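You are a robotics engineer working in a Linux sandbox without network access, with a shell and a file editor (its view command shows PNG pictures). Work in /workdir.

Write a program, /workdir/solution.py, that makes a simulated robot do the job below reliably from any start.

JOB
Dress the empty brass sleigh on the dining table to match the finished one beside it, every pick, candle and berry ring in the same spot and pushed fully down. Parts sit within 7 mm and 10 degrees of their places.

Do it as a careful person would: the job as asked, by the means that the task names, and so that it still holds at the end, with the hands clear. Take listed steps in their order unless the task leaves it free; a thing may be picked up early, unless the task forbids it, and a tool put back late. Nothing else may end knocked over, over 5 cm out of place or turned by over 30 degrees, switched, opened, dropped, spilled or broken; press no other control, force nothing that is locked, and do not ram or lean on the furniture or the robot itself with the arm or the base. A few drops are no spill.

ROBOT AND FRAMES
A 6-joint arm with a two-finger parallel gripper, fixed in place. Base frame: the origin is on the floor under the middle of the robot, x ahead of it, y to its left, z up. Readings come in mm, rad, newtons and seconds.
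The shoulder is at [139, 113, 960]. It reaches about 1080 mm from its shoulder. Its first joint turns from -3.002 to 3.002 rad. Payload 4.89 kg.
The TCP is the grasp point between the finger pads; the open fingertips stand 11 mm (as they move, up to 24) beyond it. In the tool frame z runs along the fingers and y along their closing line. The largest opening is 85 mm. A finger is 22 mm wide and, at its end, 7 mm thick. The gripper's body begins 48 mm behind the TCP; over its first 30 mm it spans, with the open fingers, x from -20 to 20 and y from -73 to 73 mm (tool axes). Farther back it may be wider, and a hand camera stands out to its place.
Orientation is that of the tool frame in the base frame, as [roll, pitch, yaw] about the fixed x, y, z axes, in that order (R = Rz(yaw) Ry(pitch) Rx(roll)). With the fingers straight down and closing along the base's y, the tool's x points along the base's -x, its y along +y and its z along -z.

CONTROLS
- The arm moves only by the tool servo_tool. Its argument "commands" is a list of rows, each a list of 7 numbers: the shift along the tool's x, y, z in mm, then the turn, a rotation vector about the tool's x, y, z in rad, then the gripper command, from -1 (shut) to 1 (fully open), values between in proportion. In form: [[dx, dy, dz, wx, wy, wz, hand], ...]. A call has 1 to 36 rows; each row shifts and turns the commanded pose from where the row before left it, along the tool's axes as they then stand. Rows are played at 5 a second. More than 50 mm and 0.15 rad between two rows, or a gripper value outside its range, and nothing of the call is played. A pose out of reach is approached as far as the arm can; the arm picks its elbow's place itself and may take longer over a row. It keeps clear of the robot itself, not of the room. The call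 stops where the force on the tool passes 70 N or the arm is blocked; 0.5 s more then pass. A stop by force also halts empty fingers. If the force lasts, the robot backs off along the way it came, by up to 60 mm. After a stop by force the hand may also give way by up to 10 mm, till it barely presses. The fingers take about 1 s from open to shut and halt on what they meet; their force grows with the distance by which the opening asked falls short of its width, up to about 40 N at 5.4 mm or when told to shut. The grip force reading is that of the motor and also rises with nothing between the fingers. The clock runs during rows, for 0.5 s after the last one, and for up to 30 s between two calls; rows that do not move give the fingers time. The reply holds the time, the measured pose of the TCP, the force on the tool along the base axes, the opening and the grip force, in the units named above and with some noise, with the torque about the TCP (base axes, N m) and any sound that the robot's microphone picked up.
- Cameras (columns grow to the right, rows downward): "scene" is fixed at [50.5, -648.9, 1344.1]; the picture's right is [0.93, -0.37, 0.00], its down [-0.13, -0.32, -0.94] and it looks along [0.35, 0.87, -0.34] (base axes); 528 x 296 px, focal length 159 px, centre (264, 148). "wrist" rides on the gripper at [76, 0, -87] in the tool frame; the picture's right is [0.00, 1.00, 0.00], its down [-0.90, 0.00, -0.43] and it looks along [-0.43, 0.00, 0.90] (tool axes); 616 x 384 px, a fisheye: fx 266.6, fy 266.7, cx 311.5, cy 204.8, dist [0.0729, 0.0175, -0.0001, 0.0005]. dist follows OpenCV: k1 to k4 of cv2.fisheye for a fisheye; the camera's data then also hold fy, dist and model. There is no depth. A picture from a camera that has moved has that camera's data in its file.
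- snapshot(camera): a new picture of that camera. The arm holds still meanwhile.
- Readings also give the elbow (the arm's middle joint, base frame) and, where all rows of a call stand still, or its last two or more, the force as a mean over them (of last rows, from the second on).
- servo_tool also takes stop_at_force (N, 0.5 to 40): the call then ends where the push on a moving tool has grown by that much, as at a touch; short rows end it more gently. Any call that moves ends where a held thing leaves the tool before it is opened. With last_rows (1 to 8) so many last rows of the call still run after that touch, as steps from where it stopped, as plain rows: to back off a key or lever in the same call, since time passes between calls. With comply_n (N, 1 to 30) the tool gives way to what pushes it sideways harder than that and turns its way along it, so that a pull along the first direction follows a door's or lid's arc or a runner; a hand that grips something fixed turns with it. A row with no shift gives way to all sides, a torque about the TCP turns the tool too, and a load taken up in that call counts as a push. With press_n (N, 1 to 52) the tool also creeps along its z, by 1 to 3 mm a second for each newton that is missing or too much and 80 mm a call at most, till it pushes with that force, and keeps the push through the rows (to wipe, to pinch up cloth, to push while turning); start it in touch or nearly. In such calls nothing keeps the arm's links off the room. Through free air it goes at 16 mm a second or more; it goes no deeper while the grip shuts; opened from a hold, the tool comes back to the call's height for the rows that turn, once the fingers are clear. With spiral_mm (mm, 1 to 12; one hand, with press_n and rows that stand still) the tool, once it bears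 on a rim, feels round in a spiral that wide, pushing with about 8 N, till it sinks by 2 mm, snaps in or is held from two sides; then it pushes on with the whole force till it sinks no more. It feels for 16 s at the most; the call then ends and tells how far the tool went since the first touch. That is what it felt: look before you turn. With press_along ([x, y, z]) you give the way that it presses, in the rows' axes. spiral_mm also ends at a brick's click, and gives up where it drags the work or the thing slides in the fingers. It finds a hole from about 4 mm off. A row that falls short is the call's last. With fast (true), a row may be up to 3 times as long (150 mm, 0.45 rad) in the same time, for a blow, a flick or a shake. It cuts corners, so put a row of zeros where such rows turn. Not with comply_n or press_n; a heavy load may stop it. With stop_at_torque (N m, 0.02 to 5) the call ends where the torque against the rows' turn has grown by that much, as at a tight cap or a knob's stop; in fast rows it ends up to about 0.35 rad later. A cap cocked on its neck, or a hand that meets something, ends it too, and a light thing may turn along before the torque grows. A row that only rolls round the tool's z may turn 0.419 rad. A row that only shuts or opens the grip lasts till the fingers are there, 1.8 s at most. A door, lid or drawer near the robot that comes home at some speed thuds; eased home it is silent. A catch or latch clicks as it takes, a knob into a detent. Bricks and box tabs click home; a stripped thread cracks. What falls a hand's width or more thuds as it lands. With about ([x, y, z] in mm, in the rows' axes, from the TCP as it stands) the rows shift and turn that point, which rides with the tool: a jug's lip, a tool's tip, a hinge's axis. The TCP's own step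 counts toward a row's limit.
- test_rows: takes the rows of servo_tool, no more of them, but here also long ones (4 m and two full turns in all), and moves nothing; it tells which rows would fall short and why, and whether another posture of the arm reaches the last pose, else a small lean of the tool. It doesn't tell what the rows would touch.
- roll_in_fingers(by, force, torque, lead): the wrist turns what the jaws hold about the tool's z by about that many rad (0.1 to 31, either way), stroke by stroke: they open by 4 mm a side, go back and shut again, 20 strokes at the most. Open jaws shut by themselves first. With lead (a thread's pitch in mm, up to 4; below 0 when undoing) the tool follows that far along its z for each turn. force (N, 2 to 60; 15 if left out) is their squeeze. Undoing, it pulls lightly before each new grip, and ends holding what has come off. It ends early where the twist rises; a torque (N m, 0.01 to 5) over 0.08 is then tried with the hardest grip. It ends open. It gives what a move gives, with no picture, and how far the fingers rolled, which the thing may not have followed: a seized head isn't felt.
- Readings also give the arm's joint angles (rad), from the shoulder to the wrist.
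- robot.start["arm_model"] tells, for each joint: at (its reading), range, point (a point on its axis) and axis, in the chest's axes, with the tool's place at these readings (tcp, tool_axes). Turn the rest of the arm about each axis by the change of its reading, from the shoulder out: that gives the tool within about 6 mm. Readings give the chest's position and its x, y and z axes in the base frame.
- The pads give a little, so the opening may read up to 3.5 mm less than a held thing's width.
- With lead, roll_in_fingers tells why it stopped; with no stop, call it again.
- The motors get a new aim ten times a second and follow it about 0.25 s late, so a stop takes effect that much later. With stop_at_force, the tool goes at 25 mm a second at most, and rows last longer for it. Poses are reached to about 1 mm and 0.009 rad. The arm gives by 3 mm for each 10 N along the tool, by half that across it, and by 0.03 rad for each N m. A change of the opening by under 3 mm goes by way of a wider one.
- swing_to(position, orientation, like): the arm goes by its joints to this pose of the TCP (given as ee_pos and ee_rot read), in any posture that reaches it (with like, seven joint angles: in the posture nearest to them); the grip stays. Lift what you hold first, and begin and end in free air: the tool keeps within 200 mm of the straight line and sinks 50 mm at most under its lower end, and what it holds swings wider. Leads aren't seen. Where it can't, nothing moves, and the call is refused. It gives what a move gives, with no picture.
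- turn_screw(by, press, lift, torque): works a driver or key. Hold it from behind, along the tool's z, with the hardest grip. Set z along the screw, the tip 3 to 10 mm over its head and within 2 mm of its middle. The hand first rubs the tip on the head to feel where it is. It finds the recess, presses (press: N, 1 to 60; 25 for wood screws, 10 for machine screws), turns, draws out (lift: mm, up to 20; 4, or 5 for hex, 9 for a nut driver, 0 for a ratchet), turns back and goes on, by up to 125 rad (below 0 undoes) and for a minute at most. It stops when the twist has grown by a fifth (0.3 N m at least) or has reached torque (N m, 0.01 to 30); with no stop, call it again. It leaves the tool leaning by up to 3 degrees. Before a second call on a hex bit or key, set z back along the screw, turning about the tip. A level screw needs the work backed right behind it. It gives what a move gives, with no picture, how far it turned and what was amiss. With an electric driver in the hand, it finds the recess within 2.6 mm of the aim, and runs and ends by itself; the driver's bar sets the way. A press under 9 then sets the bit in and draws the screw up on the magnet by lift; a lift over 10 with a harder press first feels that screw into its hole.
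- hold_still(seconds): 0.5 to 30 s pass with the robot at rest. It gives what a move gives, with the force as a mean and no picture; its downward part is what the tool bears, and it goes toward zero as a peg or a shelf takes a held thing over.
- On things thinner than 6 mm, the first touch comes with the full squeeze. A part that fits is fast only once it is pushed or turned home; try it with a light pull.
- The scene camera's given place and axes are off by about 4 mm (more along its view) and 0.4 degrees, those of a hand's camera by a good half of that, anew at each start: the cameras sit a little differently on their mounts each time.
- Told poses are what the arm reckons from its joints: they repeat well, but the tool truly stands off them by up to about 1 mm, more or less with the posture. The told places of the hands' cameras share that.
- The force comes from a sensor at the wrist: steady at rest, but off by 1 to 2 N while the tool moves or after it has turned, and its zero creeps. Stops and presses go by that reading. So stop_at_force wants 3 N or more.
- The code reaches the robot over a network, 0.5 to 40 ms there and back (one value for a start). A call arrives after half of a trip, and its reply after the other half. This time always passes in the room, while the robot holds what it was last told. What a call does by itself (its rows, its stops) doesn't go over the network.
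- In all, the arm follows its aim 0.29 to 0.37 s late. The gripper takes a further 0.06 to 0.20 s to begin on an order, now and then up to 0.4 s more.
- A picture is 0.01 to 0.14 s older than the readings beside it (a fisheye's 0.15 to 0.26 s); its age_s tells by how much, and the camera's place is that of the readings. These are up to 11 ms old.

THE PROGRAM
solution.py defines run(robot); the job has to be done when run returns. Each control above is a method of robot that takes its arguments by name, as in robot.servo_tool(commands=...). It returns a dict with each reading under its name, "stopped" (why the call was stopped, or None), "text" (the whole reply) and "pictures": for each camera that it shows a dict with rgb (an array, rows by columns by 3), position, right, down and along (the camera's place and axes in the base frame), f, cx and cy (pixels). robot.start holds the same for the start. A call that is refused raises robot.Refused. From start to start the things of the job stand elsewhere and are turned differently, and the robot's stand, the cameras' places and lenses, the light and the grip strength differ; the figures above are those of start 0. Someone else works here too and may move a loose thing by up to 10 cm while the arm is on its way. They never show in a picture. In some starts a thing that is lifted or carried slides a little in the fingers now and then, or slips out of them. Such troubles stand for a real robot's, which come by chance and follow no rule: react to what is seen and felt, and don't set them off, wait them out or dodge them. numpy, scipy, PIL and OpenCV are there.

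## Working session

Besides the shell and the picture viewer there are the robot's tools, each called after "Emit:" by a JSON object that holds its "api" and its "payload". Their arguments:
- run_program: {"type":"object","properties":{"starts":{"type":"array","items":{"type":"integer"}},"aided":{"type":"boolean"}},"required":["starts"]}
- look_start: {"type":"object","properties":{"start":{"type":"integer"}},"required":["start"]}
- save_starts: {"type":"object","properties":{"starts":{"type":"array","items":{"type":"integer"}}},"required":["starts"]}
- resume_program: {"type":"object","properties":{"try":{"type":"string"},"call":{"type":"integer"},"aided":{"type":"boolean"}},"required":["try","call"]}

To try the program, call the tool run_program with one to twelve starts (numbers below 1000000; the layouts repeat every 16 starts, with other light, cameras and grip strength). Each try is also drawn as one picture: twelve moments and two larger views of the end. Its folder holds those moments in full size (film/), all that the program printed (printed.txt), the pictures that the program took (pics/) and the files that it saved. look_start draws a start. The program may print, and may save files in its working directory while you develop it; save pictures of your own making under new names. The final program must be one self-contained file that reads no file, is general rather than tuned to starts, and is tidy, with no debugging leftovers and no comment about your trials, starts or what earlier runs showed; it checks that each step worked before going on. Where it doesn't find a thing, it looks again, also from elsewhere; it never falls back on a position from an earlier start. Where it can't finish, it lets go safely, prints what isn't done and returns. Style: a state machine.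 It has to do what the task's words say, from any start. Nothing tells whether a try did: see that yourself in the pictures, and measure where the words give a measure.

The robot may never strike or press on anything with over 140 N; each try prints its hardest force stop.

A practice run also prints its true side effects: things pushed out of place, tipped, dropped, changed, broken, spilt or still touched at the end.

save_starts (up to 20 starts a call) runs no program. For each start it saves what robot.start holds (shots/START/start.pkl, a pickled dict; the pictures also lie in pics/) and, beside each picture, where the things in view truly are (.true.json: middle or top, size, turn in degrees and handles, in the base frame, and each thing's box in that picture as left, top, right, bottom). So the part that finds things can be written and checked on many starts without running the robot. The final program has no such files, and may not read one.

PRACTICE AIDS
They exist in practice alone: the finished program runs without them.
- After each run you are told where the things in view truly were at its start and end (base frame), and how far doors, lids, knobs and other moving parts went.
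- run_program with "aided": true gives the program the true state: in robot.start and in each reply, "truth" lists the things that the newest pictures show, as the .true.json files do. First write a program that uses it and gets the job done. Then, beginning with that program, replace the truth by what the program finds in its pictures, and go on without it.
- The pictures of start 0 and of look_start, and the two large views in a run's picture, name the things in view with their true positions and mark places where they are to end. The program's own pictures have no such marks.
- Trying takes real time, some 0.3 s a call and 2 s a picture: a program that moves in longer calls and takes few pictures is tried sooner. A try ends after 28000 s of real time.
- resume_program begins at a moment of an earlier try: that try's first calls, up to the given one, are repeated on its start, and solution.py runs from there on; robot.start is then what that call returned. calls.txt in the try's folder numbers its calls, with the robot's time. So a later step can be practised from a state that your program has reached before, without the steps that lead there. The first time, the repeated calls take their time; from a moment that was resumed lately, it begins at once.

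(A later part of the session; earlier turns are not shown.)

```bash
cd /workdir && cat src/j_job.py
```

```text
# ---------------------------------------------------------------- the job

# Where the foot is set down, try by try, along the line of sight and across it.
FEELERS = np.array([(x, y, 0) for x, y in (
    (0, 0), (0, 0), (-1.2, 0), (1.2, 0), (0, 1.2), (0, -1.2), (-2.4, 0), (2.4, 0), (-1.2, 1.2), (-1.2, -1.2),
    (1.2, 1.2), (1.2, -1.2), (0, 0), (-3.6, 0), (3.6, 0), (0, 2.4), (0, -2.4))])
ATTEMPTS = 5

# Where pictures are taken from: x and y from a thing's middle, height, yaw and tilt.
WIDE_LOOKS = [(640, y, 1080, 0, 15) for y in (-50, -300, -550)]
OVERHEAD_LOOKS = [(-50, y, 1010, 0, 15) for y in (-150, 0, 130, 250, 390)]
BLOCK_LOOKS = ((-20, -20, 1010, 20, 15), (-30, -100, 1010, 20, 20))
RAIL_LOOKS = ((0, 70, 980, 0, 20), (0, -70, 980, 0, 15))
CLOSE_LOOKS = ((-160, 120, 980, -20, 30), (-200, 20, 940, 0, 30), (-130, 0, 1000, 0, 15))


class Stuck(Exception):
    """The present step cannot be done."""


class Job:
    """A state machine: each state is a method that returns the next one."""

    def __init__(self, robot):
        self.hand = Hand(robot)
        self.sleigh = self.model = None
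        self.racks, self.card, self.parts = [], [], []
        self.plan = []  # pairs of kind and hole, in the order of work
        self.attempts = Counter()
        self.before = []  # views of the table as it was found
        self.wander = np.zeros(3)  # shifts the places that pictures are taken from
        self.part = self.hole = None
        self.held = None  # the held part's foot and axis in the tool frame
        self.pick_yaw = self.place_yaw = self.tilt = None
        self.target = None
        self.tries = 0
        self.felt = False  # whether a touch has told the height of the held part's foot
        self.lean = np.array([-0.7, 0.0, 0.0])  # how far off the seen hole the foot goes in best

    def run(self):
        state = self.survey
        while state:
            try:
                state = state()
            except Stuck as reason:
                print(f"Trouble: {reason}.")
                state = self.give_up if state not in (self.give_up, self.survey, self.finish) else None

    # What is where.

    def undone(self):
        return [(kind, hole) for kind, hole in self.plan
                if not any(p.kind is kind and p.hole == hole for p in self.parts)]

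    def open_holes(self):
        return [i for i in range(len(HOLES)) if all(p.hole != i for p in self.parts)]

    def shift_sleigh(self, frame):
        self.sleigh = frame
        for part in self.parts:
            if part.hole is not None:
                part.foot = frame.place(HOLES[part.hole], part.kind.seat)

    def track_sleigh(self, view):
        """Follow small shifts of the sleigh by the open holes near the hand; gives those that show."""
        near = [i for i in self.open_holes() if apart(HOLES[i], HOLES[self.hole]) < 110]
        seen = {i: find_eyelet(view, self.sleigh.place(HOLES[i], FOAM)) for i in near}
        seen = {i: point for i, point in seen.items() if point is not None}
        if seen:
            self.shift_sleigh(fit_frame(HOLES[list(seen)], np.array(list(seen.values())), self.sleigh))
        print('track', len(near), len(seen), self.sleigh.origin, self.sleigh.yaw)
        return seen

    def obstacles(self, without=None):
        blocks = sleigh_blocks(self.sleigh) + sleigh_blocks(self.model) + self.card
        # The table's own ornaments stand beyond the sleighs.
        blocks.append(block(self.sleigh.origin + (330, 200, 0), 1150, half=(200, 400)))
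        for kind, hole in self.plan:
            blocks += part_blocks(kind, self.model.place(HOLES[hole], kind.seat), spare=4)
        for (frame, _), half in zip(self.racks, RACK_HALVES):
            blocks.append(block(frame.origin, RACK_TOP, half=half, yaw=frame.yaw))
        for part in self.parts:
            if part is not without:
                blocks += part_blocks(part.kind, part.foot, part.axis)
        return np.array(blocks)

    def foot(self):
        return self.hand.position + self.hand.rotation @ self.held[0]

    def holding(self):
        return self.hand.opening > 9

    # Getting about.

    def travel(self, position, rotation, cruise=TABLE):
        """Take the hand, and what it holds, clear over everything to a pose; True if it gets there."""
        hand = self.hand
        balls = hand_balls(hand.opening)
        if self.held:
            balls = np.vstack([balls, part_balls(self.part.kind, *self.held)])
        poses = route(balls, hand.pose, (position, rotation), self.obstacles(self.part if self.held else None), cruise)
        if poses is None:
            raise Stuck("there is no clear way within reach")
        for pose in poses[:-1]:
            if len(path(hand.pose, pose, 2, 0.02)) > 2 and not hand.move(*pose):
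                return False
        if hand.position[2] > position[2] + 5:
            return hand.move(position, rotation, pace=5, rest=2, stop_at_force=6)
        return hand.move(position, rotation, rest=2)

    def look_from(self, position, rotation):
        self.hand.move(position, rotation, rest=2)
        return self.hand.look()

    def look_round(self, middle, stations):
        return [self.look_from(at(middle + (x, y, 0), z) + self.wander, attitude(yaw, tilt))
                for x, y, z, yaw, tilt in stations]

    def rise(self):
        """Take the hand up and back from the work, and open it if it is empty."""
        hand = self.hand
        self.travel(np.array([640, np.clip(hand.position[1], -550, -50), 1100]), attitude(0, 15), cruise=1000)
        if not self.held:
            hand.grip(85)

    def room(self, foot, lift, width, yaws, tilt):
        """How well the hand fits round the part at a place, for each yaw."""
        tcp, balls = foot + self.part.kind.grip * UP, hand_balls(width)
        blocks = near(self.obstacles(self.part), foot, 260)
        # The cup and the taper that a part goes onto are not in its way.
        blocks = blocks[(apart(blocks, foot) > 1) | (blocks[:, 4] > 0)]
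        rooms = []
        for yaw in yaws:
            rotation = attitude(yaw, tilt)
            # Chairs stand to the left, so the wrist stays to the right of what is there.
            usable = in_reach(tcp + lift * UP, rotation) and (tcp[1] < 0 or yaw > 10)
            rooms.append(min(clearance(balls, (tcp, rotation), blocks), 6) if usable else -np.inf)
        return np.array(rooms)

    def choose_approach(self):
        """Set the tilt, and the yaws for taking and for setting the part; gives the room for taking it."""
        part, kind = self.part, self.part.kind
        seat = self.sleigh.place(HOLES[self.hole], kind.seat)
        swings = np.arange(-70.0, 71.0, 5.0) if kind is not REINDEER else np.zeros(1)
        place = swings + (self.sleigh.yaw + 90) % 180 - 90
        pick = swings + ((part.yaw + 45) % 90 - 45 if kind.facing else bearing(part.foot - seat + (600, 0, 0)))
        best, choice = -np.inf, None
        for tilt in (30, 35, 40, 45):
            room = self.room(part.foot, kind.hover - kind.grip + 5, kind.width + 16, pick, tilt)
            take = room - abs(swings) / 30
            put = self.room(seat, kind.mouth - kind.seat + 25, kind.width + 6, place, tilt) - abs(swings) / 30
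            if kind.facing:
                take = put = (take + put) / 2
            score = take.max() + put.max() - tilt / 5
            if score > best:
                best, choice = score, (tilt, pick[take.argmax()], place[put.argmax()], room[take.argmax()])
                print('approach', kind.name, self.hole, np.array(choice), take.max(), put.max())
        if choice is None:
            raise Stuck(f"the {kind.name} or its place is out of reach")
        self.tilt, self.pick_yaw, self.place_yaw, room = choice
        return room

    def open_spot(self):
        """The place on the table beyond the rail's end where a ring has the most room."""
        spots = patch(self.racks[1][0].place(RAIL[-1], TABLE) + (10, -180, 0), (40, 130), 10).reshape(-1, 3)
        free = level_gaps(spots, self.obstacles(self.part)).min(axis=1)
        yaws = np.arange(-40.0, 41.0, 10.0)
        return max(spots[np.argsort(-free)[:40]],
                   key=lambda spot: round(self.room(spot, 50, RING.width + 16, yaws, 30).max()))

    def take(self, check=False):
        """Go down round the part from above it and close on it; True if it is held."""
        hand, part = self.hand, self.part
        tcp = part.foot + part.kind.grip * UP
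        hand.move(at(tcp, hand.position[2]))
        there = hand.move(tcp, pace=5, rest=1, stop_at_force=6)
        if there and check:
            score, foot = sight_part([hand.look()], part.kind, part.foot, 8, part.hidden)
            there = score > 0.2 and abs((foot - part.foot) @ hand.rotation[:, 1]) < 6
        if there:
            hand.grip(0)
            if self.holding() and (not check or abs(hand.opening - part.kind.width) < 9):
                self.held = hand.rotation.T @ (at(hand.position, part.foot[2]) - hand.position), hand.rotation.T @ UP
                return True
        self.let_go(16)
        return False

    def let_go(self, spare):
        """Open by so much more than the part is wide, and rise clear of it."""
        hand = self.hand
        hand.grip(self.part.kind.width + spare)
        self.held = None
        hand.move(hand.position + 30 * UP, pace=8, rest=1)

    def hover_height(self):
        """The height at which the foot shows clear of what it is to enter."""
        kind = self.part.kind
        eye = attitude(0, self.tilt) @ (View.MOUNT - self.held[0])
        return kind.mouth + (2 + 9.5 * eye[2] / -eye[0] if kind.mouth == HOLE_MOUTH else 9)

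    def lacking_turn(self):
        return (self.sleigh.yaw - self.part.yaw + 180) % 360 - 180 if self.part.kind.facing else 0

    # The states.

    def survey(self):
        """Look over the table, and find both sleighs and the racks."""
        hand = self.hand
        self.attempts["survey"] += 1
        if self.attempts["survey"] > ATTEMPTS:
            raise Stuck("the sleighs and their parts cannot be made out")
        self.wander = np.random.uniform((-30, -40, 0), (10, 40, 20)) * (self.attempts["survey"] > 1)
        hand.grip(85)
        hand.move(at(hand.position, 1150))
        hand.move(np.array([600, -100, 1150]), attitude(0, 10))
        wide = self.look_round(np.zeros(3), WIDE_LOOKS)
        hand.calibrate(wide, table_colour(wide))
        sleigh = face_right_way(wide, find_sleigh(wide))
        overhead = self.look_round(sleigh.origin, OVERHEAD_LOOKS)
        eyelets = {i: find_eyelet(overhead[1], hole, 6) for i, hole in enumerate(sleigh.place(HOLES, FOAM))}
        eyelets = {i: point for i, point in eyelets.items() if point is not None}
        print('eyelets', len(eyelets))
        if len(eyelets) < 8:
            return self.survey
        self.sleigh = fit_frame(HOLES[list(eyelets)], np.array(list(eyelets.values())), sleigh)
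        self.racks, model = find_racks(wide, sleigh), find_model(wide[1:], sleigh)
        of_racks = self.look_round(self.racks[0][0].origin, BLOCK_LOOKS)
        of_racks += self.look_round(self.racks[1][0].origin, RAIL_LOOKS)
        of_model = self.look_round(model.origin, CLOSE_LOOKS)
        self.before = wide + overhead + of_racks
        hand.calibrate(self.before + of_model, table_colour(wide))
        self.model = face_right_way(wide[1:] + of_model, model)
        self.card = card_blocks(wide[1:] + of_model, self.model)
        if not (self.read_pattern(wide[2:] + of_model) and self.take_stock(wide[:2] + of_racks)):
            return self.survey
        rings = find_rings(wide[1:] + of_model + of_racks[-1:], [self.sleigh, self.model])
        print('rings', rings)
        self.parts += [Part(RING, foot) for foot in rings[:RING.count]]
        return self.choose

    def read_pattern(self, views):
        """Plan the work after the finished sleigh, far row first; True if all of it shows."""
        levels = {k: (k.seat, 857 if k is TAPER else FOAM) for k in ORDER if k not in (CUP, RING)}
        pattern = share_out(views, self.model.place(HOLES, 0), levels)
        self.plan = [(kind, hole) for hole, (part, _) in enumerate(pattern)
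                     for kind in ((CUP, TAPER, RING) if part.kind is TAPER else (part.kind,))]
        far_side = np.sign(turn(self.sleigh.yaw)[0, 0])
        self.plan.sort(key=lambda step: (-far_side * HOLES[step[1], 0], ORDER.index(step[0])))
        print('pattern', [(p.kind.name, round(s, 2)) for p, s in pattern])
        return min(score for _, score in pattern) > 0.22

    def take_stock(self, views):
        """See which part stands in which slot of the racks; True if all of them show."""
        stock = share_out(views, np.concatenate([frame.place(slots, 0) for frame, slots in self.racks]),
                          {k: (RACK_FLOOR, RACK_TOP) for k in ORDER if k is not RING})
        self.parts = []
        for rack, found in enumerate((stock[:len(BLOCK)], stock[len(BLOCK):])):
            frame, slots = self.racks[rack]
            frame = fit_frame(slots, np.array([p.foot for p, _ in found]), frame)
            self.racks[rack] = frame, slots
            self.parts += [Part(p.kind, p.foot, RACK_TOP, frame.yaw, rack=rack) for p, _ in found]
            print('rack', frame.origin, frame.yaw, [(p.kind.name, round(s, 2)) for p, s in found])
        return min(score for _, score in stock) > 0.22

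    def choose(self):
        """Take up the first step that is not done, not given up and has its support in place."""
        undone = self.undone()
        for kind, hole in undone:
            support = {TAPER: CUP, RING: TAPER}.get(kind)
            if self.attempts[kind, hole] < ATTEMPTS and (support, hole) not in undone:
                self.attempts[kind, hole] += 1
                free = [p for p in self.parts if p.kind is kind and p.hole is None]
                if not free:
                    return self.search
                self.part, self.hole = min(free, key=lambda p: p.foot[0] + p.foot[1]), hole
                return self.locate
        return self.finish

    def search(self):
        """Look over the table again for whatever has been moved."""
        self.rise()
        x, z = np.random.uniform(-210, -170), 1050 + (self.part.kind.grip if self.held else 0)
        views = self.look_round(self.sleigh.origin, [(x, y, z, 0, 15) for y in (200, 50, -100, -230, -360)])
        placed = [p for p in self.parts if p.hole is not None and p.kind is not RING]
        self.shift_sleigh(find_again(views[:4], self.sleigh, placed, HOLES[self.open_holes()]))
        if self.held:
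            return self.carry
        for rack, (frame, slots) in enumerate(self.racks):
            parts = [p for p in self.parts if p.rack == rack]
            if parts:
                moved = find_again(views[:4], frame, parts)
                print('rack again', frame, moved)
                self.racks[rack] = moved, slots
                for part in parts:
                    part.foot = moved.place(frame.local(part.foot), part.foot[2])
                    part.yaw += moved.yaw - frame.yaw
        self.parts = [p for p in self.parts if p.kind is not RING or p.hole is not None]
        rings = find_rings(views[1:], [self.sleigh, self.model])
        print('rings', rings, self.sleigh)
        self.parts += [Part(RING, foot) for foot in rings[:sum(kind is RING for kind, _ in self.undone())]]
        return self.choose

    def locate(self):
        """Hover over the part and see exactly where it is."""
        hand, part = self.hand, self.part
        for _ in range(3):
            if self.choose_approach() < 1 and part.kind is RING:
                return self.fetch
            if not self.travel(part.foot + part.kind.hover * UP, attitude(self.pick_yaw, self.tilt)):
                break
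            hand.grip(part.kind.width + 16)
            score, foot = sight_part([hand.look()], part.kind, part.foot, 12, part.hidden)
            print('sight', part.kind.name, score, part.foot, foot)
            if score < 0.2:
                break
            moved, part.foot = apart(foot, part.foot), foot
            if moved < 8:
                return self.twist if abs(self.lacking_turn()) > 60 else self.grasp
        return self.search

    def fetch(self):
        """Lift a ring out of a tight spot with a steeper hand and lay it down in the open."""
        hand, ring = self.hand, self.part
        yaws = np.arange(-110.0, 111.0, 5.0)
        rooms = {tilt: self.room(ring.foot, 130, RING.width + 14, yaws, tilt) - abs(yaws) / 60
                 for tilt in (30, 20, 15, 10, 5)}
        tilt = max(rooms, key=lambda t: rooms[t].max())
        yaw = yaws[rooms[tilt].argmax()]
        spot = self.open_spot()
        turned = yaws[np.argmax(self.room(spot, 50, RING.width + 14, yaws, tilt) - abs(yaws) / 60)]
        print('fetch', ring.foot, tilt, yaw, rooms[tilt].max(), spot, turned)
        self.rise()
        hand.grip(RING.width + 14)
        if not (self.travel(ring.foot + (RING.grip + 20) * UP, attitude(yaw, tilt)) and self.take()):
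            return self.search
        self.travel(spot + (RING.grip + 15) * UP, attitude(turned, tilt))
        if not self.holding():
            return self.dropped
        hand.move(hand.position - 17 * UP, pace=4, stop_at_force=4)
        ring.foot = at(self.foot(), TABLE)
        self.let_go(14)
        return self.choose

    def twist(self):
        """Give the part a quarter turn in its slot, toward facing as the sleigh does."""
        hand, part = self.hand, self.part
        stroke = np.sign(self.lacking_turn()) * 90
        first = (part.yaw + 45 + stroke / 2) % 90 - 45 - stroke / 2
        if not (self.travel(part.foot + part.kind.hover * UP, attitude(first, 0)) and self.take()):
            return self.search
        hand.move(hand.position, attitude(first + stroke, 0), rest=1)
        part.yaw += stroke
        self.let_go(16)
        return self.locate

    def grasp(self):
        hand = self.hand
        if not self.take(check=True):
            return self.search
        if not hand.move(hand.position + 32 * UP, pace=8) or not self.holding():
            return self.dropped
        self.tries, self.felt = 0, False
        return self.carry

    def carry(self):
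        rotation = attitude(self.place_yaw, self.tilt)
        above = self.sleigh.place(HOLES[self.hole], self.hover_height() + 14)
        self.travel(above - rotation @ self.held[0], rotation)
        if not self.holding():
            return self.dropped
        if self.track_sleigh(self.hand.look()) or self.tries:
            return self.align
        self.tries += 1
        return self.search

    def see_foot(self, view, hole):
        """Where the held part's foot is in a view, or None."""
        kind, foot = self.part.kind, view.tcp + view.rotation @ self.held[0]
        if kind.mouth == HOLE_MOUTH:
            return find_tip(view, foot, hole)
        score, seen = sight_part([view], TAPER_END if kind is TAPER else RING, foot, 20, TABLE)
        return seen if score > 0.3 else None

    def align(self):
        """Hover just over the hole, and see where the foot truly is."""
        hand, kind, axes = self.hand, self.part.kind, turn(self.place_yaw)
        hole, back = self.sleigh.place(HOLES[self.hole], FOAM), 0
        for _ in range(6):
            hover = at(hole - back * axes[:, 0], self.hover_height())
            if not hand.move(hand.position + hover - self.foot(), pace=5, rest=2, stop_at_force=5):
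                self.feel_foot()
            view = hand.look()
            if not self.holding():
                return self.dropped
            hole = self.track_sleigh(view).get(self.hole, self.sleigh.place(HOLES[self.hole], FOAM))
            seen = self.see_foot(view, hole)
            print('align', kind.name, 'target', hole, 'exp', self.foot(), 'seen', seen)
            if seen is None:
                # A tip that has swung out beyond the foam shows once the hand draws back.
                back = 20 - back
                continue
            self.held, back = (view.rotation.T @ (seen - view.tcp), self.held[1]), 0
            if kind is not RING and apart(seen, view.tcp) > 8:
                self.straighten()
            elif apart(seen, hole) < 2.5:
                break
        self.target = hole + axes @ (self.lean + FEELERS[self.tries] * (1 if kind.mouth == HOLE_MOUTH else 2))
        return self.insert

    def feel_foot(self):
        """The foot bears on the rim of its hole, which tells how far it is from the fingers. Rise off it."""
        hand = self.hand
        self.held = self.held[0] + hand.rotation.T @ UP * (self.part.kind.mouth - self.foot()[2]), self.held[1]
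        hand.move(hand.position + (self.hover_height() - self.foot()[2]) * UP, pace=5, rest=2)

    def straighten(self):
        """Turn the hand about the foot till a part that has swung in the fingers is upright."""
        foot = self.foot()
        ahead, _, up = (foot - self.hand.position) @ turn(self.place_yaw)
        self.tilt = np.clip(self.tilt - np.degrees(np.arctan2(ahead, -up)), 15, 50)
        rotation = attitude(self.place_yaw, self.tilt)
        print('straighten', ahead, self.tilt)
        self.held = self.held[0], rotation.T @ UP
        self.hand.move(foot - rotation @ self.held[0], rotation, pace=2, rest=1, stop_at_force=5)

    def set_down(self, target, mouth, seat):
        """Lower the foot over a place till it meets something; gives how deep below the mouth it gets."""
        hand = self.hand
        if hand.move(hand.position + at(target, mouth + 1.5) - self.foot(), pace=4, stop_at_force=5):
            hand.move(hand.position + (seat - 9 - self.foot()[2]) * UP, pace=4, rest=2, stop_at_force=5)
        return mouth - self.foot()[2]

    def insert(self):
        """Lower the part into its hole. It may have slid up in the fingers, so a shallow stop proves nothing."""
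        hand, kind = self.hand, self.part.kind
        depth = self.set_down(self.target, kind.mouth, kind.seat)
        if not self.holding():
            return self.dropped
        print('insert', kind.name, 'short', self.foot()[2] - kind.seat, 'off', self.foot()[:2] - self.target[:2], self.lean)
        if depth > (20 if kind is RING else 7 if self.felt else 12):
            if kind.mouth == HOLE_MOUTH:
                self.lean = np.clip(self.lean + FEELERS[self.tries] / 2, -2, 1)
            return self.release
        self.tries += 1
        if self.tries == len(FEELERS):
            raise Stuck(f"the {kind.name} does not go in")
        if depth < 1 and kind is not RING:
            self.feel_foot()
            self.felt = True
        else:
            hand.move(hand.position + (max(depth, 0) + self.hover_height() - kind.mouth) * UP, pace=8)
        return self.probe if depth >= 1 and kind is not RING else self.align

    def probe(self):
        """Touch down beside the hole, to feel how far the foot is from the fingers."""
        hand, kind = self.hand, self.part.kind
        beside = self.target - 9 * turn(self.place_yaw)[:, 0]
        hand.move(hand.position + at(beside - self.foot(), 0))
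        depth = self.set_down(beside, kind.mouth, kind.mouth - 5)
        print('probe', depth)
        self.feel_foot()
        self.felt = True
        return self.align

    def release(self):
        """Push the part fully down, let go, and see that it stands there."""
        hand, part = self.hand, self.part
        short = self.foot()[2] - part.kind.seat
        if short > 7 and part.kind is not RING:
            self.straighten()
        if short > 2:
            hand.move(hand.position - (short + 4) * UP, pace=3, rest=1, stop_at_force=10)
        hand.move(hand.position - 3 * UP, rest=3)
        print('pressed', part.kind.name, self.foot()[2] - part.kind.seat, hand.force)
        self.let_go(6)
        part.rack, part.hole, part.axis = None, self.hole, UP
        part.hidden = TAPER.mouth if part.kind is TAPER else FOAM
        self.shift_sleigh(self.sleigh)
        score, foot = sight_part([hand.look()], part.kind, part.foot, 10, part.hidden)
        print('stands', score, apart(foot, part.foot))
        return self.choose

    def put_back(self):
        """Return the held part to where it was taken, and let go of it once it is down."""
        hand, part = self.hand, self.part
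        rotation, mouth = attitude(self.pick_yaw, self.tilt), part.hidden
        self.travel(at(part.foot, mouth + 12) - rotation @ self.held[0], rotation)
        for feeler in 1.5 * FEELERS[1:]:
            if self.set_down(part.foot + feeler, mouth, part.foot[2]) > 12 or part.rack is None:
                break
            hand.move(hand.position + 8 * UP, pace=8)
        self.let_go(16)
        return self.choose

    def dropped(self):
        raise Stuck("dropped")

    def give_up(self):
        return self.put_back if self.held else self.choose

    def finish(self):
        self.rise()
        views = self.look_round(self.sleigh.origin, CLOSE_LOOKS)
        for part in self.parts:
            if part.hole is not None:
                score, foot = sight_part(views, part.kind, part.foot, 10, part.hidden)
                print('final', part.kind.name, score, apart(foot, part.foot))
        print("undone", [(k.name, h) for k, h in self.undone()])
        return None
```

```bash
cd /workdir && cat src/d_foam.py src/f_parts.py src/g_fallen.py
```

```text
# ---------------------------------------------------------------- seeing against the foam

def marks_on_foam(view, points, step):
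    """+1 where something small and dark covers the foam, -1 on bare foam, 0 off it."""
    colour = view.sample(points)
    ground = cv2.morphologyEx(cv2.GaussianBlur(colour, (0, 0), 1 / step), cv2.MORPH_CLOSE, disc(int(16 / step) | 1)) + 1
    white = np.percentile(view.rgb[..., 2], 99)
    foam = (ground[..., 2] > 0.35 * white) & (ground[..., 2] > 0.68 * ground[..., 0])
    return np.clip((0.68 - colour[..., 2] / ground[..., 2]) / 0.15, -1, 1) * foam


def match(marks, depth, band):
    """Score, up to 1, of a shape given as the depth of each point inside its outline."""
    kernel = (np.clip(2 * depth, -1, 1) * (abs(depth) < band)).astype(np.float32)
    return cv2.filter2D(marks, -1, kernel / abs(kernel).sum(), borderType=cv2.BORDER_CONSTANT)


def eyelet_scores(marks, step):
    radius = apart(patch(np.zeros(3), (9, 9), step), np.zeros(3))
    return match(marks, EYELET_RADIUS - radius, 3)


def find_eyelet(view, expected, within=8.0):
    """The middle of the eyelet near a place, or None."""
    step = 0.25
    points = patch(at(expected, FOAM), (within + 12, within + 12), step)
    score = eyelet_scores(marks_on_foam(view, points, step), step)
    score[apart(points, expected) > within] = -1
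    return points[peak(score)] if score.max() > 0.4 else None


def find_tip(view, expected, eyelet, within=(30, 8)):
    """The point of a stem held over the foam at a known height, or None."""
    step = 0.25
    shadow = view.slide(expected, FOAM)
    sight = shadow - view.origin
    slope = -sight[2] / apart(shadow, view.origin)
    points = patch(shadow, np.add(within, 12), step, bearing(sight))
    marks = marks_on_foam(view, points, step)
    marks[apart(points, eyelet) < EYELET_RADIUS + 1] = 0
    cell = patch(np.zeros(3), (10, 7), step)
    scale = (view.origin[2] - FOAM) / (view.origin[2] - expected[2])
    depth = np.max([scale * min(STEM_RADIUS, 0.8 + 0.55 * h) - apart(cell, [scale * h / slope, 0])
                    for h in np.arange(0, 30, 0.5)], axis=0)
    score = match(marks, depth, 3)
    score[~Frame(shadow, bearing(sight)).covers(points, within)] = -1
    return view.slide(points[peak(score)], expected[2]) if score.max() > 0.4 else None


@dataclass
class Frame:
    """The place and turn of a sleigh or a rack."""
    origin: np.ndarray
    yaw: float

    def place(self, local, z):
        local = np.asarray(local, float)
        level = self.origin[:2] + local @ turn(self.yaw)[:2, :2].T
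        return np.concatenate([level, np.broadcast_to(z, local.shape[:-1])[..., None]], axis=-1)

    def local(self, points):
        return (points - self.origin) @ turn(self.yaw)[:, :2]

    def covers(self, points, half):
        return np.all(abs(self.local(points)) < half, axis=-1)


def fit_layout(scores, points, step, layout, yaws):
    """The frame that puts a layout's spots on the best scores of their maps."""
    best = (-np.inf, None)
    for yaw in yaws:
        total = 0
        for score, (x, y) in zip(scores, layout @ turn(yaw)[:2, :2].T / step):
            total = total + cv2.warpAffine(score, np.float32([[1, 0, -y], [0, 1, -x]]), score.shape[::-1])
        if total.max() / len(layout) > best[0]:
            best = (total.max() / len(layout), Frame(points[peak(total)], yaw))
    return best


# ---------------------------------------------------------------- seeing the parts

def seen_share(views, colour, points, least=1):
    """The share of the views, among those not hidden by the hand, in which points have a colour."""
    both = sum(view.sample(points, np.dstack([view.colours[colour], view.colours["free"]])) for view in views)
    return both[..., 0] / np.maximum(both[..., 1], least)


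def standing_scores(views, kind, feet, step, hidden):
    """How much it looks as if a part stood on each point of a level grid."""
    levels, radii = kind.slices(2, seen=True)
    shown = np.flatnonzero((feet[0, 0, 2] + levels > hidden) & (radii > 3))
    total = 0
    for i in shown[(np.array([0.15, 0.5, 0.85]) * len(shown)).astype(int)]:
        share = seen_share(views, kind.colour, feet + levels[i] * UP)
        radius = apart(patch(np.zeros(3), (radii[i] + 9,) * 2, step), np.zeros(3))
        inside, around = radius < 0.9 * radii[i], abs(radius - radii[i] - 6) < 3
        total = total + cv2.filter2D(share, -1, np.float32(inside / inside.sum() - around / around.sum()))
    return total / 3


def silhouette(view, kind, foot, axis, hidden):
    """The depth in pixels of each pixel inside a part's outline, on a window, and that window's corner."""
    levels, radii = kind.slices(8, seen=True)
    centres = foot + levels[:, None] * axis
    across = np.linalg.svd(axis[None])[2][1:]
    around = np.linspace(0, 2 * np.pi, 20, endpoint=False)
    circle = np.c_[np.cos(around), np.sin(around)] @ across
    rims = centres[:, None] + radii[:, None, None] * circle
    rims[..., 2] = np.maximum(rims[..., 2], hidden)
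    pixels = view.project(rims)
    corner = pixels.min(axis=(0, 1)).astype(int) - 12
    mask = np.zeros((pixels.max(axis=(0, 1)).astype(int) + 13 - corner)[::-1], np.uint8)
    fine = ((pixels - corner) * 16).astype(np.int32)
    for pair in zip(fine, fine[1:]):
        cv2.fillConvexPoly(mask, cv2.convexHull(np.concatenate(pair)), 1, shift=4)
    inside, outside = (cv2.distanceTransform(m, cv2.DIST_L2, 5) for m in (mask, 1 - mask))
    return inside - outside - mask, corner


def outline_scores(view, kind, feet, hidden, axis):
    """How well a part's outline fits a view, up to 1, for a small grid of feet; and how much of it shows."""
    levels, radii = kind.slices(seen=True)
    foot, middle = feet.mean(axis=(0, 1)), np.average(levels, weights=radii) * axis
    depth, corner = silhouette(view, kind, foot, axis, hidden)
    slides = view.project(feet + middle) - view.project(foot + middle)
    reach = int(abs(slides).max()) + 2
    size = (depth.shape[1] + 2 * reach, depth.shape[0] + 2 * reach)
    colour, free = (cv2.warpAffine(view.colours[name], np.c_[np.eye(2), reach - corner], size)
                    for name in (kind.colour, "free"))
    band = min(11, 1 + 4 * view.focal[0] / np.linalg.norm(foot + middle - view.origin))
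    shares = []
    for zone in (np.clip(0.5 - depth, 0, 1) * (depth > -band), np.clip(depth + 0.5, 0, 1)):
        zone = np.float32(zone / zone.sum())
        shown = cv2.matchTemplate(free, zone, cv2.TM_CCORR)
        shares.append(cv2.matchTemplate(colour, zone, cv2.TM_CCORR) / np.maximum(shown, 0.3))
    score = cv2.remap(shares[1] - shares[0], np.float32(slides + reach), None, cv2.INTER_LINEAR)
    return score, shown[reach, reach]


def sight_part(views, kind, foot, within, hidden, axis=UP):
    """The best fit of a part near a place: its score and its foot."""
    feet = patch(foot, (within, within), 0.5)
    scores, shown = zip(*(outline_scores(view, kind, feet, hidden, axis) for view in views))
    score = np.tensordot(shown, scores, 1) / max(sum(shown), 0.5)
    return float(score.max()), feet[peak(score)]


def fit_frame(local, seen, frame):
    """Shift and turn a frame till its local points lie on the seen ones."""
    def misses(q):
        return np.r_[(Frame(q[:2], q[2]).place(local, 0) - seen)[:, :2].ravel(), 0.3 * (q[2] - frame.yaw)]

    fit = least_squares(misses, [*frame.origin[:2], frame.yaw], loss="soft_l1").x
    return Frame(at(fit, frame.origin[2]), fit[2])


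def share_out(views, places, levels):
    """Which part of the kit stands at each place, as a Part and a score.

    levels gives, for each kind that may occur, the height of its foot and
    the height below which it is hidden.
    """
    sights = {(i, kind): sight_part(views, kind, at(place, foot), 6, hidden)
              for i, place in enumerate(places) for kind, (foot, hidden) in levels.items()}
    kit = [kind for kind in levels for _ in range(kind.count)]
    rows, columns = linear_sum_assignment([[-sights[i, kind][0] for kind in kit] for i in range(len(places))])
    return [(Part(kit[j], sights[i, kit[j]][1]), sights[i, kit[j]][0]) for i, j in zip(rows, columns)]


def find_sleigh(views):
    """Roughly where the empty sleigh is, by its holes; its back is not yet told from its front."""
    points = patch(np.array([850, -270, FOAM]), (260, 330), 1.0)
    score = np.mean([eyelet_scores(marks_on_foam(view, points, 1.0), 1.0) for view in views], axis=0)
    return fit_layout([cv2.dilate(score, np.ones((3, 3)))] * len(HOLES), points, 1.0, HOLES, np.arange(-30, 30.1))[1]


def find_racks(views, sleigh):
    """The block and the rail, each as a frame and its slots."""
    step = 3.0
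    feet = patch(at(sleigh.origin + (-80, 130, 0), RACK_FLOOR), (240, 480), step)
    score = np.max([standing_scores(views, kind, feet, step, RACK_TOP) for kind in ORDER if kind is not RING], axis=0)
    racks = []
    for slots in (BLOCK, RAIL):
        _, frame = fit_layout([score] * len(slots), feet, step, slots, np.arange(-30, 30.1, 1.5))
        racks.append((frame, slots))
        for slot in frame.place(slots, 0):
            score[apart(feet, slot) < 30] = 0
    return racks


def find_model(views, sleigh):
    """The finished sleigh, by the parts that stand in it; its back is not yet told from its front."""
    step = 2.0
    feet = patch(at(sleigh.origin + (-30, -430, 0), 0), (200, 300), step)
    score = np.max([standing_scores(views, kind, feet + kind.seat * UP, step, FOAM)
                    for kind in ORDER if kind not in (CUP, RING)], axis=0)
    return fit_layout([score] * len(HOLES), feet, step, HOLES, np.arange(-30, 30.1, 1.0))[1]


def face_right_way(views, frame):
    """The frame, turned half round if the taller end wall is not at its back."""
    wall = np.array(list(product(np.arange(-45, 46, 5), (170, 172, 174, 176))), float).reshape(-1, 4, 2)
    heights = 825 + 2 * (wall[..., 1] - 148)
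    back, front = (seen_share(views, "gold", frame.place(sign * wall, heights)).mean() for sign in (1, -1))
    return frame if back > front else Frame(frame.origin, frame.yaw + 180)


def find_rings(views, sleighs):
    """The rings that lie on the table, the surest first."""
    step = 2.0
    feet = patch(at(sleighs[0].origin + (-80, -130, 0), TABLE), (260, 520), step)
    score = standing_scores(views, RING, feet, step, TABLE)
    for sleigh in sleighs:
        score[sleigh.covers(feet, (55, 170))] = 0
    found = []
    while score.max() > 0.15 and len(found) < 5:
        foot = feet[peak(score)]
        score[apart(feet, foot) < 30] = 0
        found.append(sight_part(views, RING, foot, 6, TABLE))
    return [foot for score, foot in sorted(found, key=lambda f: -f[0]) if score > 0.25]


def card_blocks(views, model):
    """Blocks that cover the white card in front of the finished sleigh."""
    points = patch(at(model.origin + (-170, 0, 0), TABLE + 20), (100, 220), 10)
    white = cv2.blur(seen_share(views, "silver", points), (2, 2)) > 0.6
    return [block(point, TABLE + 48, 16) for point in points[white]]


def find_again(views, frame, parts, holes=()):
    """A sleigh or rack that may have been moved, by the parts in it and its open holes."""
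    step = 2.0
    feet = patch(at(frame.origin, 0), (220, 300), step)
    maps = {(p.kind, p.foot[2], p.hidden): None for p in parts}
    maps = {key: standing_scores(views, key[0], feet + key[1] * UP, step, key[2]) for key in maps}
    scores = [maps[p.kind, p.foot[2], p.hidden] for p in parts]
    if len(holes):
        fine = patch(at(frame.origin, FOAM), (220, 300), 1.0)
        eyelets = np.mean([eyelet_scores(marks_on_foam(view, fine, 1.0), 1.0) for view in views], axis=0)
        scores += [cv2.dilate(eyelets, np.ones((3, 3)))[::2, ::2]] * len(holes)
    layout = np.array([frame.local(p.foot) for p in parts] + list(holes))
    stays = np.mean([score[apart(feet, frame.place(spot, 0)) < 6].max() for score, spot in zip(scores, layout)])
    quality, moved = fit_layout(scores, feet, step, layout, frame.yaw + np.arange(-30, 30.1, 1.0))
    return moved if quality > stays + 0.1 else frame


# ---------------------------------------------------------------- seeing a fallen part

def height_map(blocks):
    """A function that gives the top of the blocks, or of the table, under points."""
    corner, tops = np.array([400, -1100]), np.full((800, 1600), TABLE, np.float32)
    for row in blocks:
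        reach = int(row[3] + np.hypot(*row[4:6])) + 1
        points = patch(at(row, 0).round(), (reach, reach), 1).reshape(-1, 3)
        cells = np.clip(points[level_gaps(points, row[None])[:, 0] < 0, :2] - corner, 0, np.array(tops.shape) - 1)
        np.maximum.at(tops, tuple(cells.astype(int).T), row[2])
    return lambda points: cv2.remap(tops, np.float32(points[..., 1::-1] - corner[::-1]), None,
                                    cv2.INTER_NEAREST, borderValue=TABLE)


def mark_new(view, old, kind, ground, taken):
    """Add to a view's colours the head and the stem of a part that an older view from there lacks.

    Its "ground" becomes the height at which each line of sight meets something known.
    The parts that were taken since the older view are left out of account.
    """
    rays = view.rays()
    sights = view.origin + 300 * rays
    now, then = (np.log(cv2.GaussianBlur(rgb, (0, 0), 0.7) + 10)
                 for rgb in (np.float32(view.rgb), old.sample(sights)))
    changed = ramp(np.ptp(now - then, axis=-1) + 0.4 * abs(np.mean(now - then, axis=-1)), 0.08, 0.22)
    free = view.colours["free"] * (rays @ view.axes[2] > 0.45)
    for part in taken:
        for level, radius in zip(*part.kind.slices()):
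            centre = part.foot + level * part.axis
            size = view.focal[0] * (radius + 3) / np.linalg.norm(centre - view.origin)
            cv2.circle(free, view.project(centre).round().astype(int).tolist(), round(size), 0, -1)
    slopes, meets = rays / np.minimum(rays[..., 2:], -0.1), np.full(free.shape, TABLE, np.float32)
    for z in np.arange(TABLE + 3, 900, 4):
        meets[ground(view.origin + slopes * (z - view.origin[2])) > z] = z
    # Brass mirrors whatever is near it, so a change in it means little.
    free *= 1 - 0.85 * cv2.dilate(old.sample(sights, old.colours["gold"]), np.ones((5, 5)))
    head = changed * (view.colours[kind.colour] + view.colours["silver"] * (kind is REINDEER))
    head = np.maximum(head, binary_fill_holes(cv2.morphologyEx(head, cv2.MORPH_CLOSE, disc(5)) > 0.5))
    head = cv2.morphologyEx(head, cv2.MORPH_OPEN, disc(9))
    thin = cv2.morphologyEx(abs(now - then).max(axis=-1), cv2.MORPH_TOPHAT, disc(13))
    stem = ramp(thin, 0.06, 0.2) * (1 - cv2.dilate(head, disc(3))) * (1 - view.colours["silver"])
    view.colours.update(head=head * free, stem=stem * free, free=free, ground=meets)


def axis_frame(heading, pitch):
    """A rotation whose z points toward a heading and so far above the level."""
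    return turn(heading) @ Rotation.from_euler("y", 90 - pitch, degrees=True).as_matrix()


def overlap(view, kind, rims):
    """The pixels of a part, given as its rims, that a view bears out, less those that it speaks against."""
    pixels = view.project(rims)
    low = np.clip(pixels.min(axis=(0, 1)).astype(int), 0, np.array(view.rgb.shape[1::-1]) - 1)
    window = tuple(slice(a, max(a, int(b)) + 2) for a, b in zip(low[::-1], pixels.max(axis=(0, 1))[::-1]))
    head, stem, free, ground = (view.colours[name][window] for name in ("head", "stem", "free", "ground"))
    tops = np.zeros((2, *free.shape), np.float32)
    fine = ((pixels - low) * 16).astype(np.int32)
    for i, (_, radius) in enumerate(kind.outline[1:]):
        cv2.fillConvexPoly(tops[int(radius == 3)], cv2.convexHull(np.concatenate(fine[i:i + 2])),
                           rims[i:i + 2, :, 2].mean() + radius / 2, shift=4)
    on_head, on_stem = tops > ground - 3
    return (head - 0.35 * free)[on_head].sum() + 2 * (stem - 0.25 * free)[on_stem & ~on_head].sum()


def fit_fallen(views, kind, ground, spot):
    """The best pose for a part whose head is near a spot: its score, foot and axis."""
    levels, radii = np.array(kind.outline).T
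    around = np.radians(np.arange(0, 360, 30))
    shape = np.dstack([np.outer(radii, np.cos(around)), np.outer(radii, np.sin(around)),
                       np.outer(levels - kind.waist, np.ones(12))])
    area = 2 * np.trapezoid(radii, levels) * sum((v.focal[0] / np.linalg.norm(v.origin - spot)) ** 2 for v in views)

    def misfit(pose):
        rims = pose[:3] + shape @ axis_frame(*pose[3:]).T
        sunk = np.clip(ground(rims) - rims[..., 2], 0, 4).mean() + max(TABLE - rims[..., 2].min(), 0)
        return 0.02 * sunk - sum(overlap(view, kind, rims) for view in views) / area

    guesses = []
    for guess in sorted((np.r_[spot, heading, pitch] for pitch in range(-80, 81, 20)
                         for heading in np.arange(0, 360, 15 / np.cos(np.radians(pitch)))), key=misfit):
        if all(axis_frame(*guess[3:])[:, 2] @ axis_frame(*other[3:])[:, 2] < 0.8 for other in guesses):
            guesses.append(guess)

    def polish(guess):
        options = {"initial_simplex": guess + 8 * np.eye(6, 5), "xatol": 0.3, "fatol": 1e-3}
        return minimize(misfit, guess, method="Nelder-Mead", options=options).x

    best = min(map(polish, guesses[:6]), key=misfit)
    best = min(map(polish, (best, best * (1, 1, 1, 1, -1) + (0, 0, 0, 180, 0))), key=misfit)
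    axis = axis_frame(*best[3:])[:, 2]
    return -misfit(best), best[:3] - kind.waist * axis, axis


def find_fallen(views, kind, ground, sleigh):
    """The best fit of a part anywhere in views that mark_new has seen: its score, foot and axis."""
    grid = patch(at(sleigh.origin + (-70, 30, 0), 0), (170, 510), 5)
    cells = np.array([grid + z * UP for z in np.arange(TABLE, 900, 5)])
    shares = np.array([seen_share(views, "head", layer, 3) * (layer[..., 2] > ground(layer)) for layer in cells])
    shares, fits = gaussian_filter(shares, 1.3), [(0, None, None)]
    while shares.max() > 0.25 and len(fits) < 4:
        blobs, _ = label(shares > 0.7 * shares.max())
        blob = cells[blobs == blobs[peak(shares)]]
        spot = blob.mean(axis=0)
        best_placed = sorted(views, key=lambda v: -v.sample(blob[None, :999], v.colours["head"]).sum()
                             / np.linalg.norm(v.origin - spot))
        fits.append(fit_fallen(best_placed[:6], kind, ground, spot))
        shares[:, apart(grid, spot) < 40] = 0
    find_fallen.all = [round(float(f[0]), 2) for f in fits[1:]]
    return max(fits, key=lambda fit: fit[0])
```

```bash
cd /workdir && cat dev.py x3.py x5.py x7.py lg.sh lib.py t35.py; ls runs
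```

```text
# ======== development overlay
import pickle, sys, builtins
LOG = open('log.txt', 'w')
def note(*a): builtins.print(*[np.round(x, 2).tolist() if isinstance(x, np.ndarray) else round(x, 2) if isinstance(x, float) else x for x in a], file=LOG, flush=True)
print = note
class Logged:
    SKIP = ('t','ee_pos','ee_rot','wrist_force','wrist_torque','opening','grip_force','joint angles','elbow','chest position','chest axes',"joints allow a turn about the tool's z of")
    def __init__(s, robot):
        s.robot = robot; s.start = robot.start; s.Refused = robot.Refused; s.shots = []; s.n = 0; s.truth = robot.start.get('truth'); s.last = robot.start
    def who(s):
        f = sys._getframe(2); names = []
        while f and f.f_code.co_name != 'run':
            if f.f_code.co_name not in ('play', 'move', 'look', '<listcomp>', 'call'): names.append(f.f_code.co_name)
            f = f.f_back
        return '<'.join(names[:2])
    def __getattr__(s, name):
        def call(**k):
            r = getattr(s.robot, name)(**k); s.n += 1
            if name == 'test_rows': note('  #', s.n, r['text']); return r
            extra = [l for l in r['text'].split('\n') if l.split(':')[0] not in s.SKIP]
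            note('  #', s.n, s.who(), 't', r['t'], r['ee_pos'], r['ee_rot'], 'F', r['wrist_force'], 'T', r['wrist_torque'], 'w', r['opening'], r['grip_force'], r['stopped'] or '', extra or ''); s.last = r
            return r
        return call
    def snapshot(s, camera):
        r = s.robot.snapshot(camera=camera); s.n += 1; d = dict(r['pictures'][camera]); s.truth = r.get('truth')
        d.update(tag=s.who(), truth=s.truth, opening=s.last['opening'], call=s.n); note('  pic', len(s.shots), d['tag']); s.shots.append(d)
        return r
    def things(s, name): return [t for t in s.truth if t['name'] == name]
    def save(s): pickle.dump(s.shots, open('shots.pkl', 'wb'))
class Abort(Exception): pass
class Dev(Job):
    def dropped(s):
        note('DROPPED',s.part.kind.name); h=s.hand; h.look(); s.held=None; s.rise()
        for y in (-50,-300,-550): s.look_from((660,y,1060),0,15); note(h.robot.truth)
        raise Abort('dropped')
    def search(s):
        note('SEARCH'); s.events.append('search:'+(s.part.kind.name if s.part else '')); return Job.search(s)
    def fetch(s):
        s.events.append('fetch'); return Job.fetch(s)
    def probe(s):
        s.events.append('probe'); return Job.probe(s)
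    def straighten(s):
        s.events.append('straighten'); return Job.straighten(s)
    def give_up(s):
        s.events.append('give_up'); return Job.give_up(s)
def run(robot):
    r=Logged(robot); j=Dev(r); j.events=[]
    try: j.run(); builtins.print('done',[(k.name,h) for k,h in j.undone()],j.events)
    except Exception as e:
        import traceback; note(traceback.format_exc()); builtins.print('FAILED',repr(e),j.part and j.part.kind.name,len(j.undone()),j.events)
    r.save()
_take=Job.take
def take(s,check=False):
    ok=_take(s,check)
    if ok and check:
        h=s.hand; pos,rot=h.position,h.rotation; k=s.part.kind
        dz=0 if k is RING else RNG.choice([-5.5,5.5]); a=RNG.choice([-10,-5,0,5,10]); note('INJECT',k.name,dz,a)
        h.grip(k.width+8); h.move(pos+rot[:,2]*dz+(2*UP if k is RING and a else 0),rot@Rotation.from_euler('y',a,degrees=True).as_matrix(),pace=3,rest=1,stop_at_force=4); h.grip(0)
    return ok
RNG=np.random.default_rng()
Dev.take=take
# drop data: let go of some parts somewhere on their way
class Dev(Job):
    def carry(s):
        h=s.hand; k=s.part.kind
        if k.name not in s.todo: return Job.carry(s)
        s.todo.remove(k.name)
        rotation = attitude(s.place_yaw, s.tilt)
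        end = s.sleigh.place(HOLES[s.hole], s.hover_height() + 14) - rotation @ s.held[0], rotation
        balls=np.vstack([hand_balls(h.opening), part_balls(k,*s.held)])
        poses=[h.pose]+route(balls,h.pose,end,s.obstacles(s.part))
        fine=[p for a,b in zip(poses,poses[1:]) for p in path(a,b,30,.12)[1:]]
        n=RNG.integers(0,len(fine)-1); rows=[]; now=h.pose
        for i,p in enumerate(fine[:n+2]):
            rows.append([*(now[1].T@(p[0]-now[0])),*Rotation.from_matrix(now[1].T@p[1]).as_rotvec(),-1 if i<n else (k.width+14)/42.5-1]); now=p
        h.reply=h.robot.servo_tool(commands=[[float(x) for x in r] for r in rows]); h.grip(k.width+14)
        note('DROP',k.name,h.position,n,len(fine)); s.held=None; s.parts.remove(s.part); h.look()
        s.rise(); first=len(h.robot.shots)
        for v in s.before: s.look_from(v.tcp,v.rotation)
        s.drops.append(dict(kind=k.name,first=first,hand=now[0],parts=[(p.kind.name,p.foot,p.hidden,p.hole) for p in s.parts]))
        pickle.dump(s.drops,open('drops.pkl','wb'))
        s.attempts[k,s.hole]=99
        if not s.todo: return None
        return s.choose
RNG=np.random.default_rng()
def run(robot):
    r=Logged(robot); j=Dev(r); j.drops=[]
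    j.todo=['berry spike','fir','reindeer','cone','blue ball','gold ball','poinsettia','berry ring',str(RNG.choice(['taper','candle cup']))]
    if j.todo[-1]=='candle cup' or 1: pass
    try: j.run()
    except Exception as e:
        import traceback; note(traceback.format_exc()); builtins.print('FAILED',repr(e))
    r.save()
#!/bin/bash
# lg.sh RUN from-pattern nlines : compact log
awk -v p="$2" '$0~p{f=1} f{print}' runs/$1/log.txt | grep -v "^track\|  pic\|^\[{" | sed -e 's/stopped in row [0-9]*: the force on the tool changed.*/STOP/' -e "s/\['mean force.*\]'\]//" -e 's/ T \[[^]]*\]//' -e 's/\[-\?3\.1[0-9]*, /[/' | cut -c1-${4:-170} | head -$3
import glob,pickle,json,os
for f in sorted(glob.glob('/workdir/src/*.py')): exec(compile(open(f).read(),f,'exec'))
from data import shots,truth,named
from mont import mont
np.set_printoptions(precision=2,suppress=True,linewidth=200)
NAMES={'candle cup':CUP,'short taper':TAPER,'berry ring':RING,'berry spike':SPIKE,'snowy fir pick':FIR,'reindeer pick':REINDEER,'cone pick':CONE,'ball pick':BLUE_BALL,'poinsettia pick':POINSETTIA}
def tparts(T):
    P=[]
    for t in T:
        if t['name'] in NAMES:
            f=np.array([*t['centre'][:2],t['foot_top_z'][0]],float)
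            if t['name']=='reindeer pick': f[:2]-=2*turn(t['yaw'])[:2,0]
            if abs(f[2]-RACK_FLOOR)<2: f[2]=RACK_FLOOR
            P.append(Part(NAMES[t['name']],f,t['yaw']+90))
    B=[p for p in P if p.kind is BLUE_BALL]
    if len(B)==2: min(B,key=lambda p:p.foot[1]).kind=GOLD_BALL
    return P
def views(S,cal=None):
    V=[View(d,d['opening']) for d in S]; W=[v for v in V if v.opening>83][:cal or 99]
    sh=camera_shift(W); ref=table_colour(W[:3])
    return [v.calibrate(sh,ref) for v in V]
def paint(v):
    C=dict(gold=(0,200,255),blue=(255,0,0),brown=(255,0,255),grey=(120,120,120),white=(255,255,255),wreath=(0,255,0))
    im=sum(v.colours[k][...,None]*np.array(c) for k,c in C.items())+(1-v.colours['free'])[...,None]*(v.rgb[...,::-1]*[.5,.5,1]+[0,0,50])
    return np.clip(im,0,255).astype(np.uint8)[::-1,::-1].copy()
def load(run):
    S=pickle.load(open(f'/workdir/runs/{run}/shots.pkl','rb')); V=[View(d,d['opening']) for d in S]
    W=[v for v,d in zip(V,S) if v.opening>83 and ('survey' in d['tag'] or 'look_' in d['tag'])][:10]
    cal=camera_shift(W),table_colour(W[:3])
    return S,V,cal
def outline(im,v,kind,foot,hidden,col,axis=UP):
    d,c=silhouette(v,kind,foot,axis,hidden); m=cv2.resize(d,None,fx=3,fy=3,interpolation=cv2.INTER_LINEAR)>-0.5
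    cs,_=cv2.findContours(m.astype(np.uint8),cv2.RETR_LIST,cv2.CHAIN_APPROX_NONE); cv2.drawContours(im,cs,-1,col,1,offset=tuple(int(x) for x in c*3))
def big(v,colour=None):
    im=v.rgb[...,::-1] if colour is None else np.dstack([v.colours[colour]*255]*2+[np.maximum(v.colours[colour]*255,(1-v.colours['free'])*120)]).astype(np.uint8)
    return cv2.resize(np.ascontiguousarray(im),None,fx=3,fy=3,interpolation=cv2.INTER_LINEAR)
def cut(im,v,pt,h=(150,200)):
    u=(v.project(pt)*3).astype(int); im=cv2.copyMakeBorder(im,300,300,300,300,0); u+=300
    return im[u[1]-h[1]:u[1]+h[1],u[0]-h[0]:u[0]+h[0]][::-1,::-1].copy()
RUNS={0:'011_start0',1:'011_start1',2:'011_start2',3:'012_start3',4:'011_start4',5:'011_start5',6:'011_start6',7:'012_start7',8:'012_start8',9:'013_start25',10:'013_start10',11:'012_start11',12:'013_start12',13:'013_start13',14:'012_start14',15:'013_start15'}
def replay(run):
    """A Job after its survey, from the saved pictures."""
    import builtins,io,contextlib
    f=f'/workdir/runs/{run}/job.pkl'
    class R: start=dict(ee_pos=[0,0,0],ee_rot=[0,0,0],opening=85.1)
    j=Job(R)
    if not os.path.exists(f):
        S=iter(pickle.load(open(f'/workdir/runs/{run}/shots.pkl','rb')))
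        j.hand.play=lambda *a,**k: True
        R.snapshot=lambda camera:dict(pictures=dict(wrist=next(S)))
        with contextlib.redirect_stdout(io.StringIO()): j.survey()
        fr=lambda F:(F.origin,F.yaw)
        pickle.dump((fr(j.sleigh),fr(j.model),[(fr(a),b) for a,b in j.racks],j.card,[(p.kind.name,p.foot,p.yaw,p.rack) for p in j.parts],[(k.name,h) for k,h in j.plan],j.hand.calibration),open(f,'wb'))
    a,b,c,j.card,P,pl,j.hand.calibration=pickle.load(open(f,'rb')); K={k.name:k for k in ORDER}
    j.sleigh,j.model,j.racks=Frame(*a),Frame(*b),[(Frame(*x),y) for x,y in c]
    j.parts=[Part(K[p[0]],*p[1:]) for p in P]; j.plan=[(K[k],h) for k,h in pl]
    return j
from lib import *
import sys,time
K={k.name:k for k in ORDER}
ims=[];lab=[]
for run in sys.argv[1:]:
    S,V,cal=load(run); D=pickle.load(open(f'runs/{run}/drops.pkl','rb')); j=replay(run)
    for v in V[:12]: v.calibrate(*cal)
    fallen=[]
    for d in D:
        kind=K[d['kind']]; A=[V[d['first']+i].calibrate(*cal) for i in range(12)]
        known=[Part(K[p[0]],p[1]) for p in d['parts']]
        t0=time.time()
        B=sleigh_blocks(j.sleigh)+sleigh_blocks(j.model)+[block(f.origin,RACK_TOP,half=h,yaw=f.yaw) for (f,_),h in zip(j.racks,RACK_HALVES)]
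        ground=height_map(np.array(B))
        for a,b in zip(A,V): mark_new(a,b,kind,ground,j.parts+known+fallen+[Part(k,j.model.place(HOLES[h],k.seat)) for k,h in j.plan])
        sc,foot,axis=find_fallen(A,kind,ground,j.sleigh)
        if foot is None: print(run[4:],kind.name,'none',find_fallen.all); continue
        c=foot+axis*kind.outline[-1][0]/2
        T={tuple(t['centre']):t for i in range(12) for t in S[d['first']+i]['truth'] if NAMES.get(t['name']) is (BLUE_BALL if kind is GOLD_BALL else kind)}
        t=min(T.values(),key=lambda t:np.linalg.norm(t['centre']-c)) if T else dict(centre=c*0,tilt=0)
        print(run[4:],kind.name.ljust(12),round(sc,2),c.round(),'err',(c-t['centre']).round(1),'tilt',round(np.degrees(np.arccos(axis[2]))),t['tilt'],'hd',round(bearing(axis)),round(time.time()-t0),find_fallen.all[:3])
        if np.linalg.norm(c-t['centre'])<25 or kind is RING: fallen.append(Part(kind,foot,axis=axis))
        v=min(A,key=lambda v:np.linalg.norm(v.origin+[60,0,0]-c)); im=big(v)
        for h,r in kind.outline:
            ring=foot+h*axis+r*np.array([turn(a)[:,0] for a in range(0,360,20)])@axis_frame(bearing(axis),np.degrees(np.arcsin(axis[2]))).T
            cv2.polylines(im,[(v.project(ring)*3+1).astype(np.int32)],True,(0,0,255),1)
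        ims.append(cut(im,v,c,(150,150))); lab.append(f'{kind.name} {sc:.2f}')
mont(ims,os.environ.get('OUT','v/a.png'),6,1.0,labels=lab)
002_start1
003_start0
004_start0
004_start1
004_start2
004_start3
004_start4
004_start5
004_start6
004_start7
005_start10
005_start11
005_start12
005_start13
005_start14
005_start15
005_start8
005_start9
006_start9
007_start9
008_start9
009_start9
010_start13
010_start9
011_start0
011_start1
011_start2
011_start3
011_start4
011_start5
011_start6
011_start7
012_start10
012_start11
012_start12
012_start13
012_start14
012_start3
012_start7
012_start8
013_start10
013_start12
013_start13
013_start15
013_start25
013_start26
013_start28
013_start40
014_start15
015_start12
016_start15
016_start16
016_start25
017_start15
017_start17
017_start18
017_start19
017_start20
017_start21
017_start22
017_start25
018_start0
019_start1
019_start18
019_start4
```

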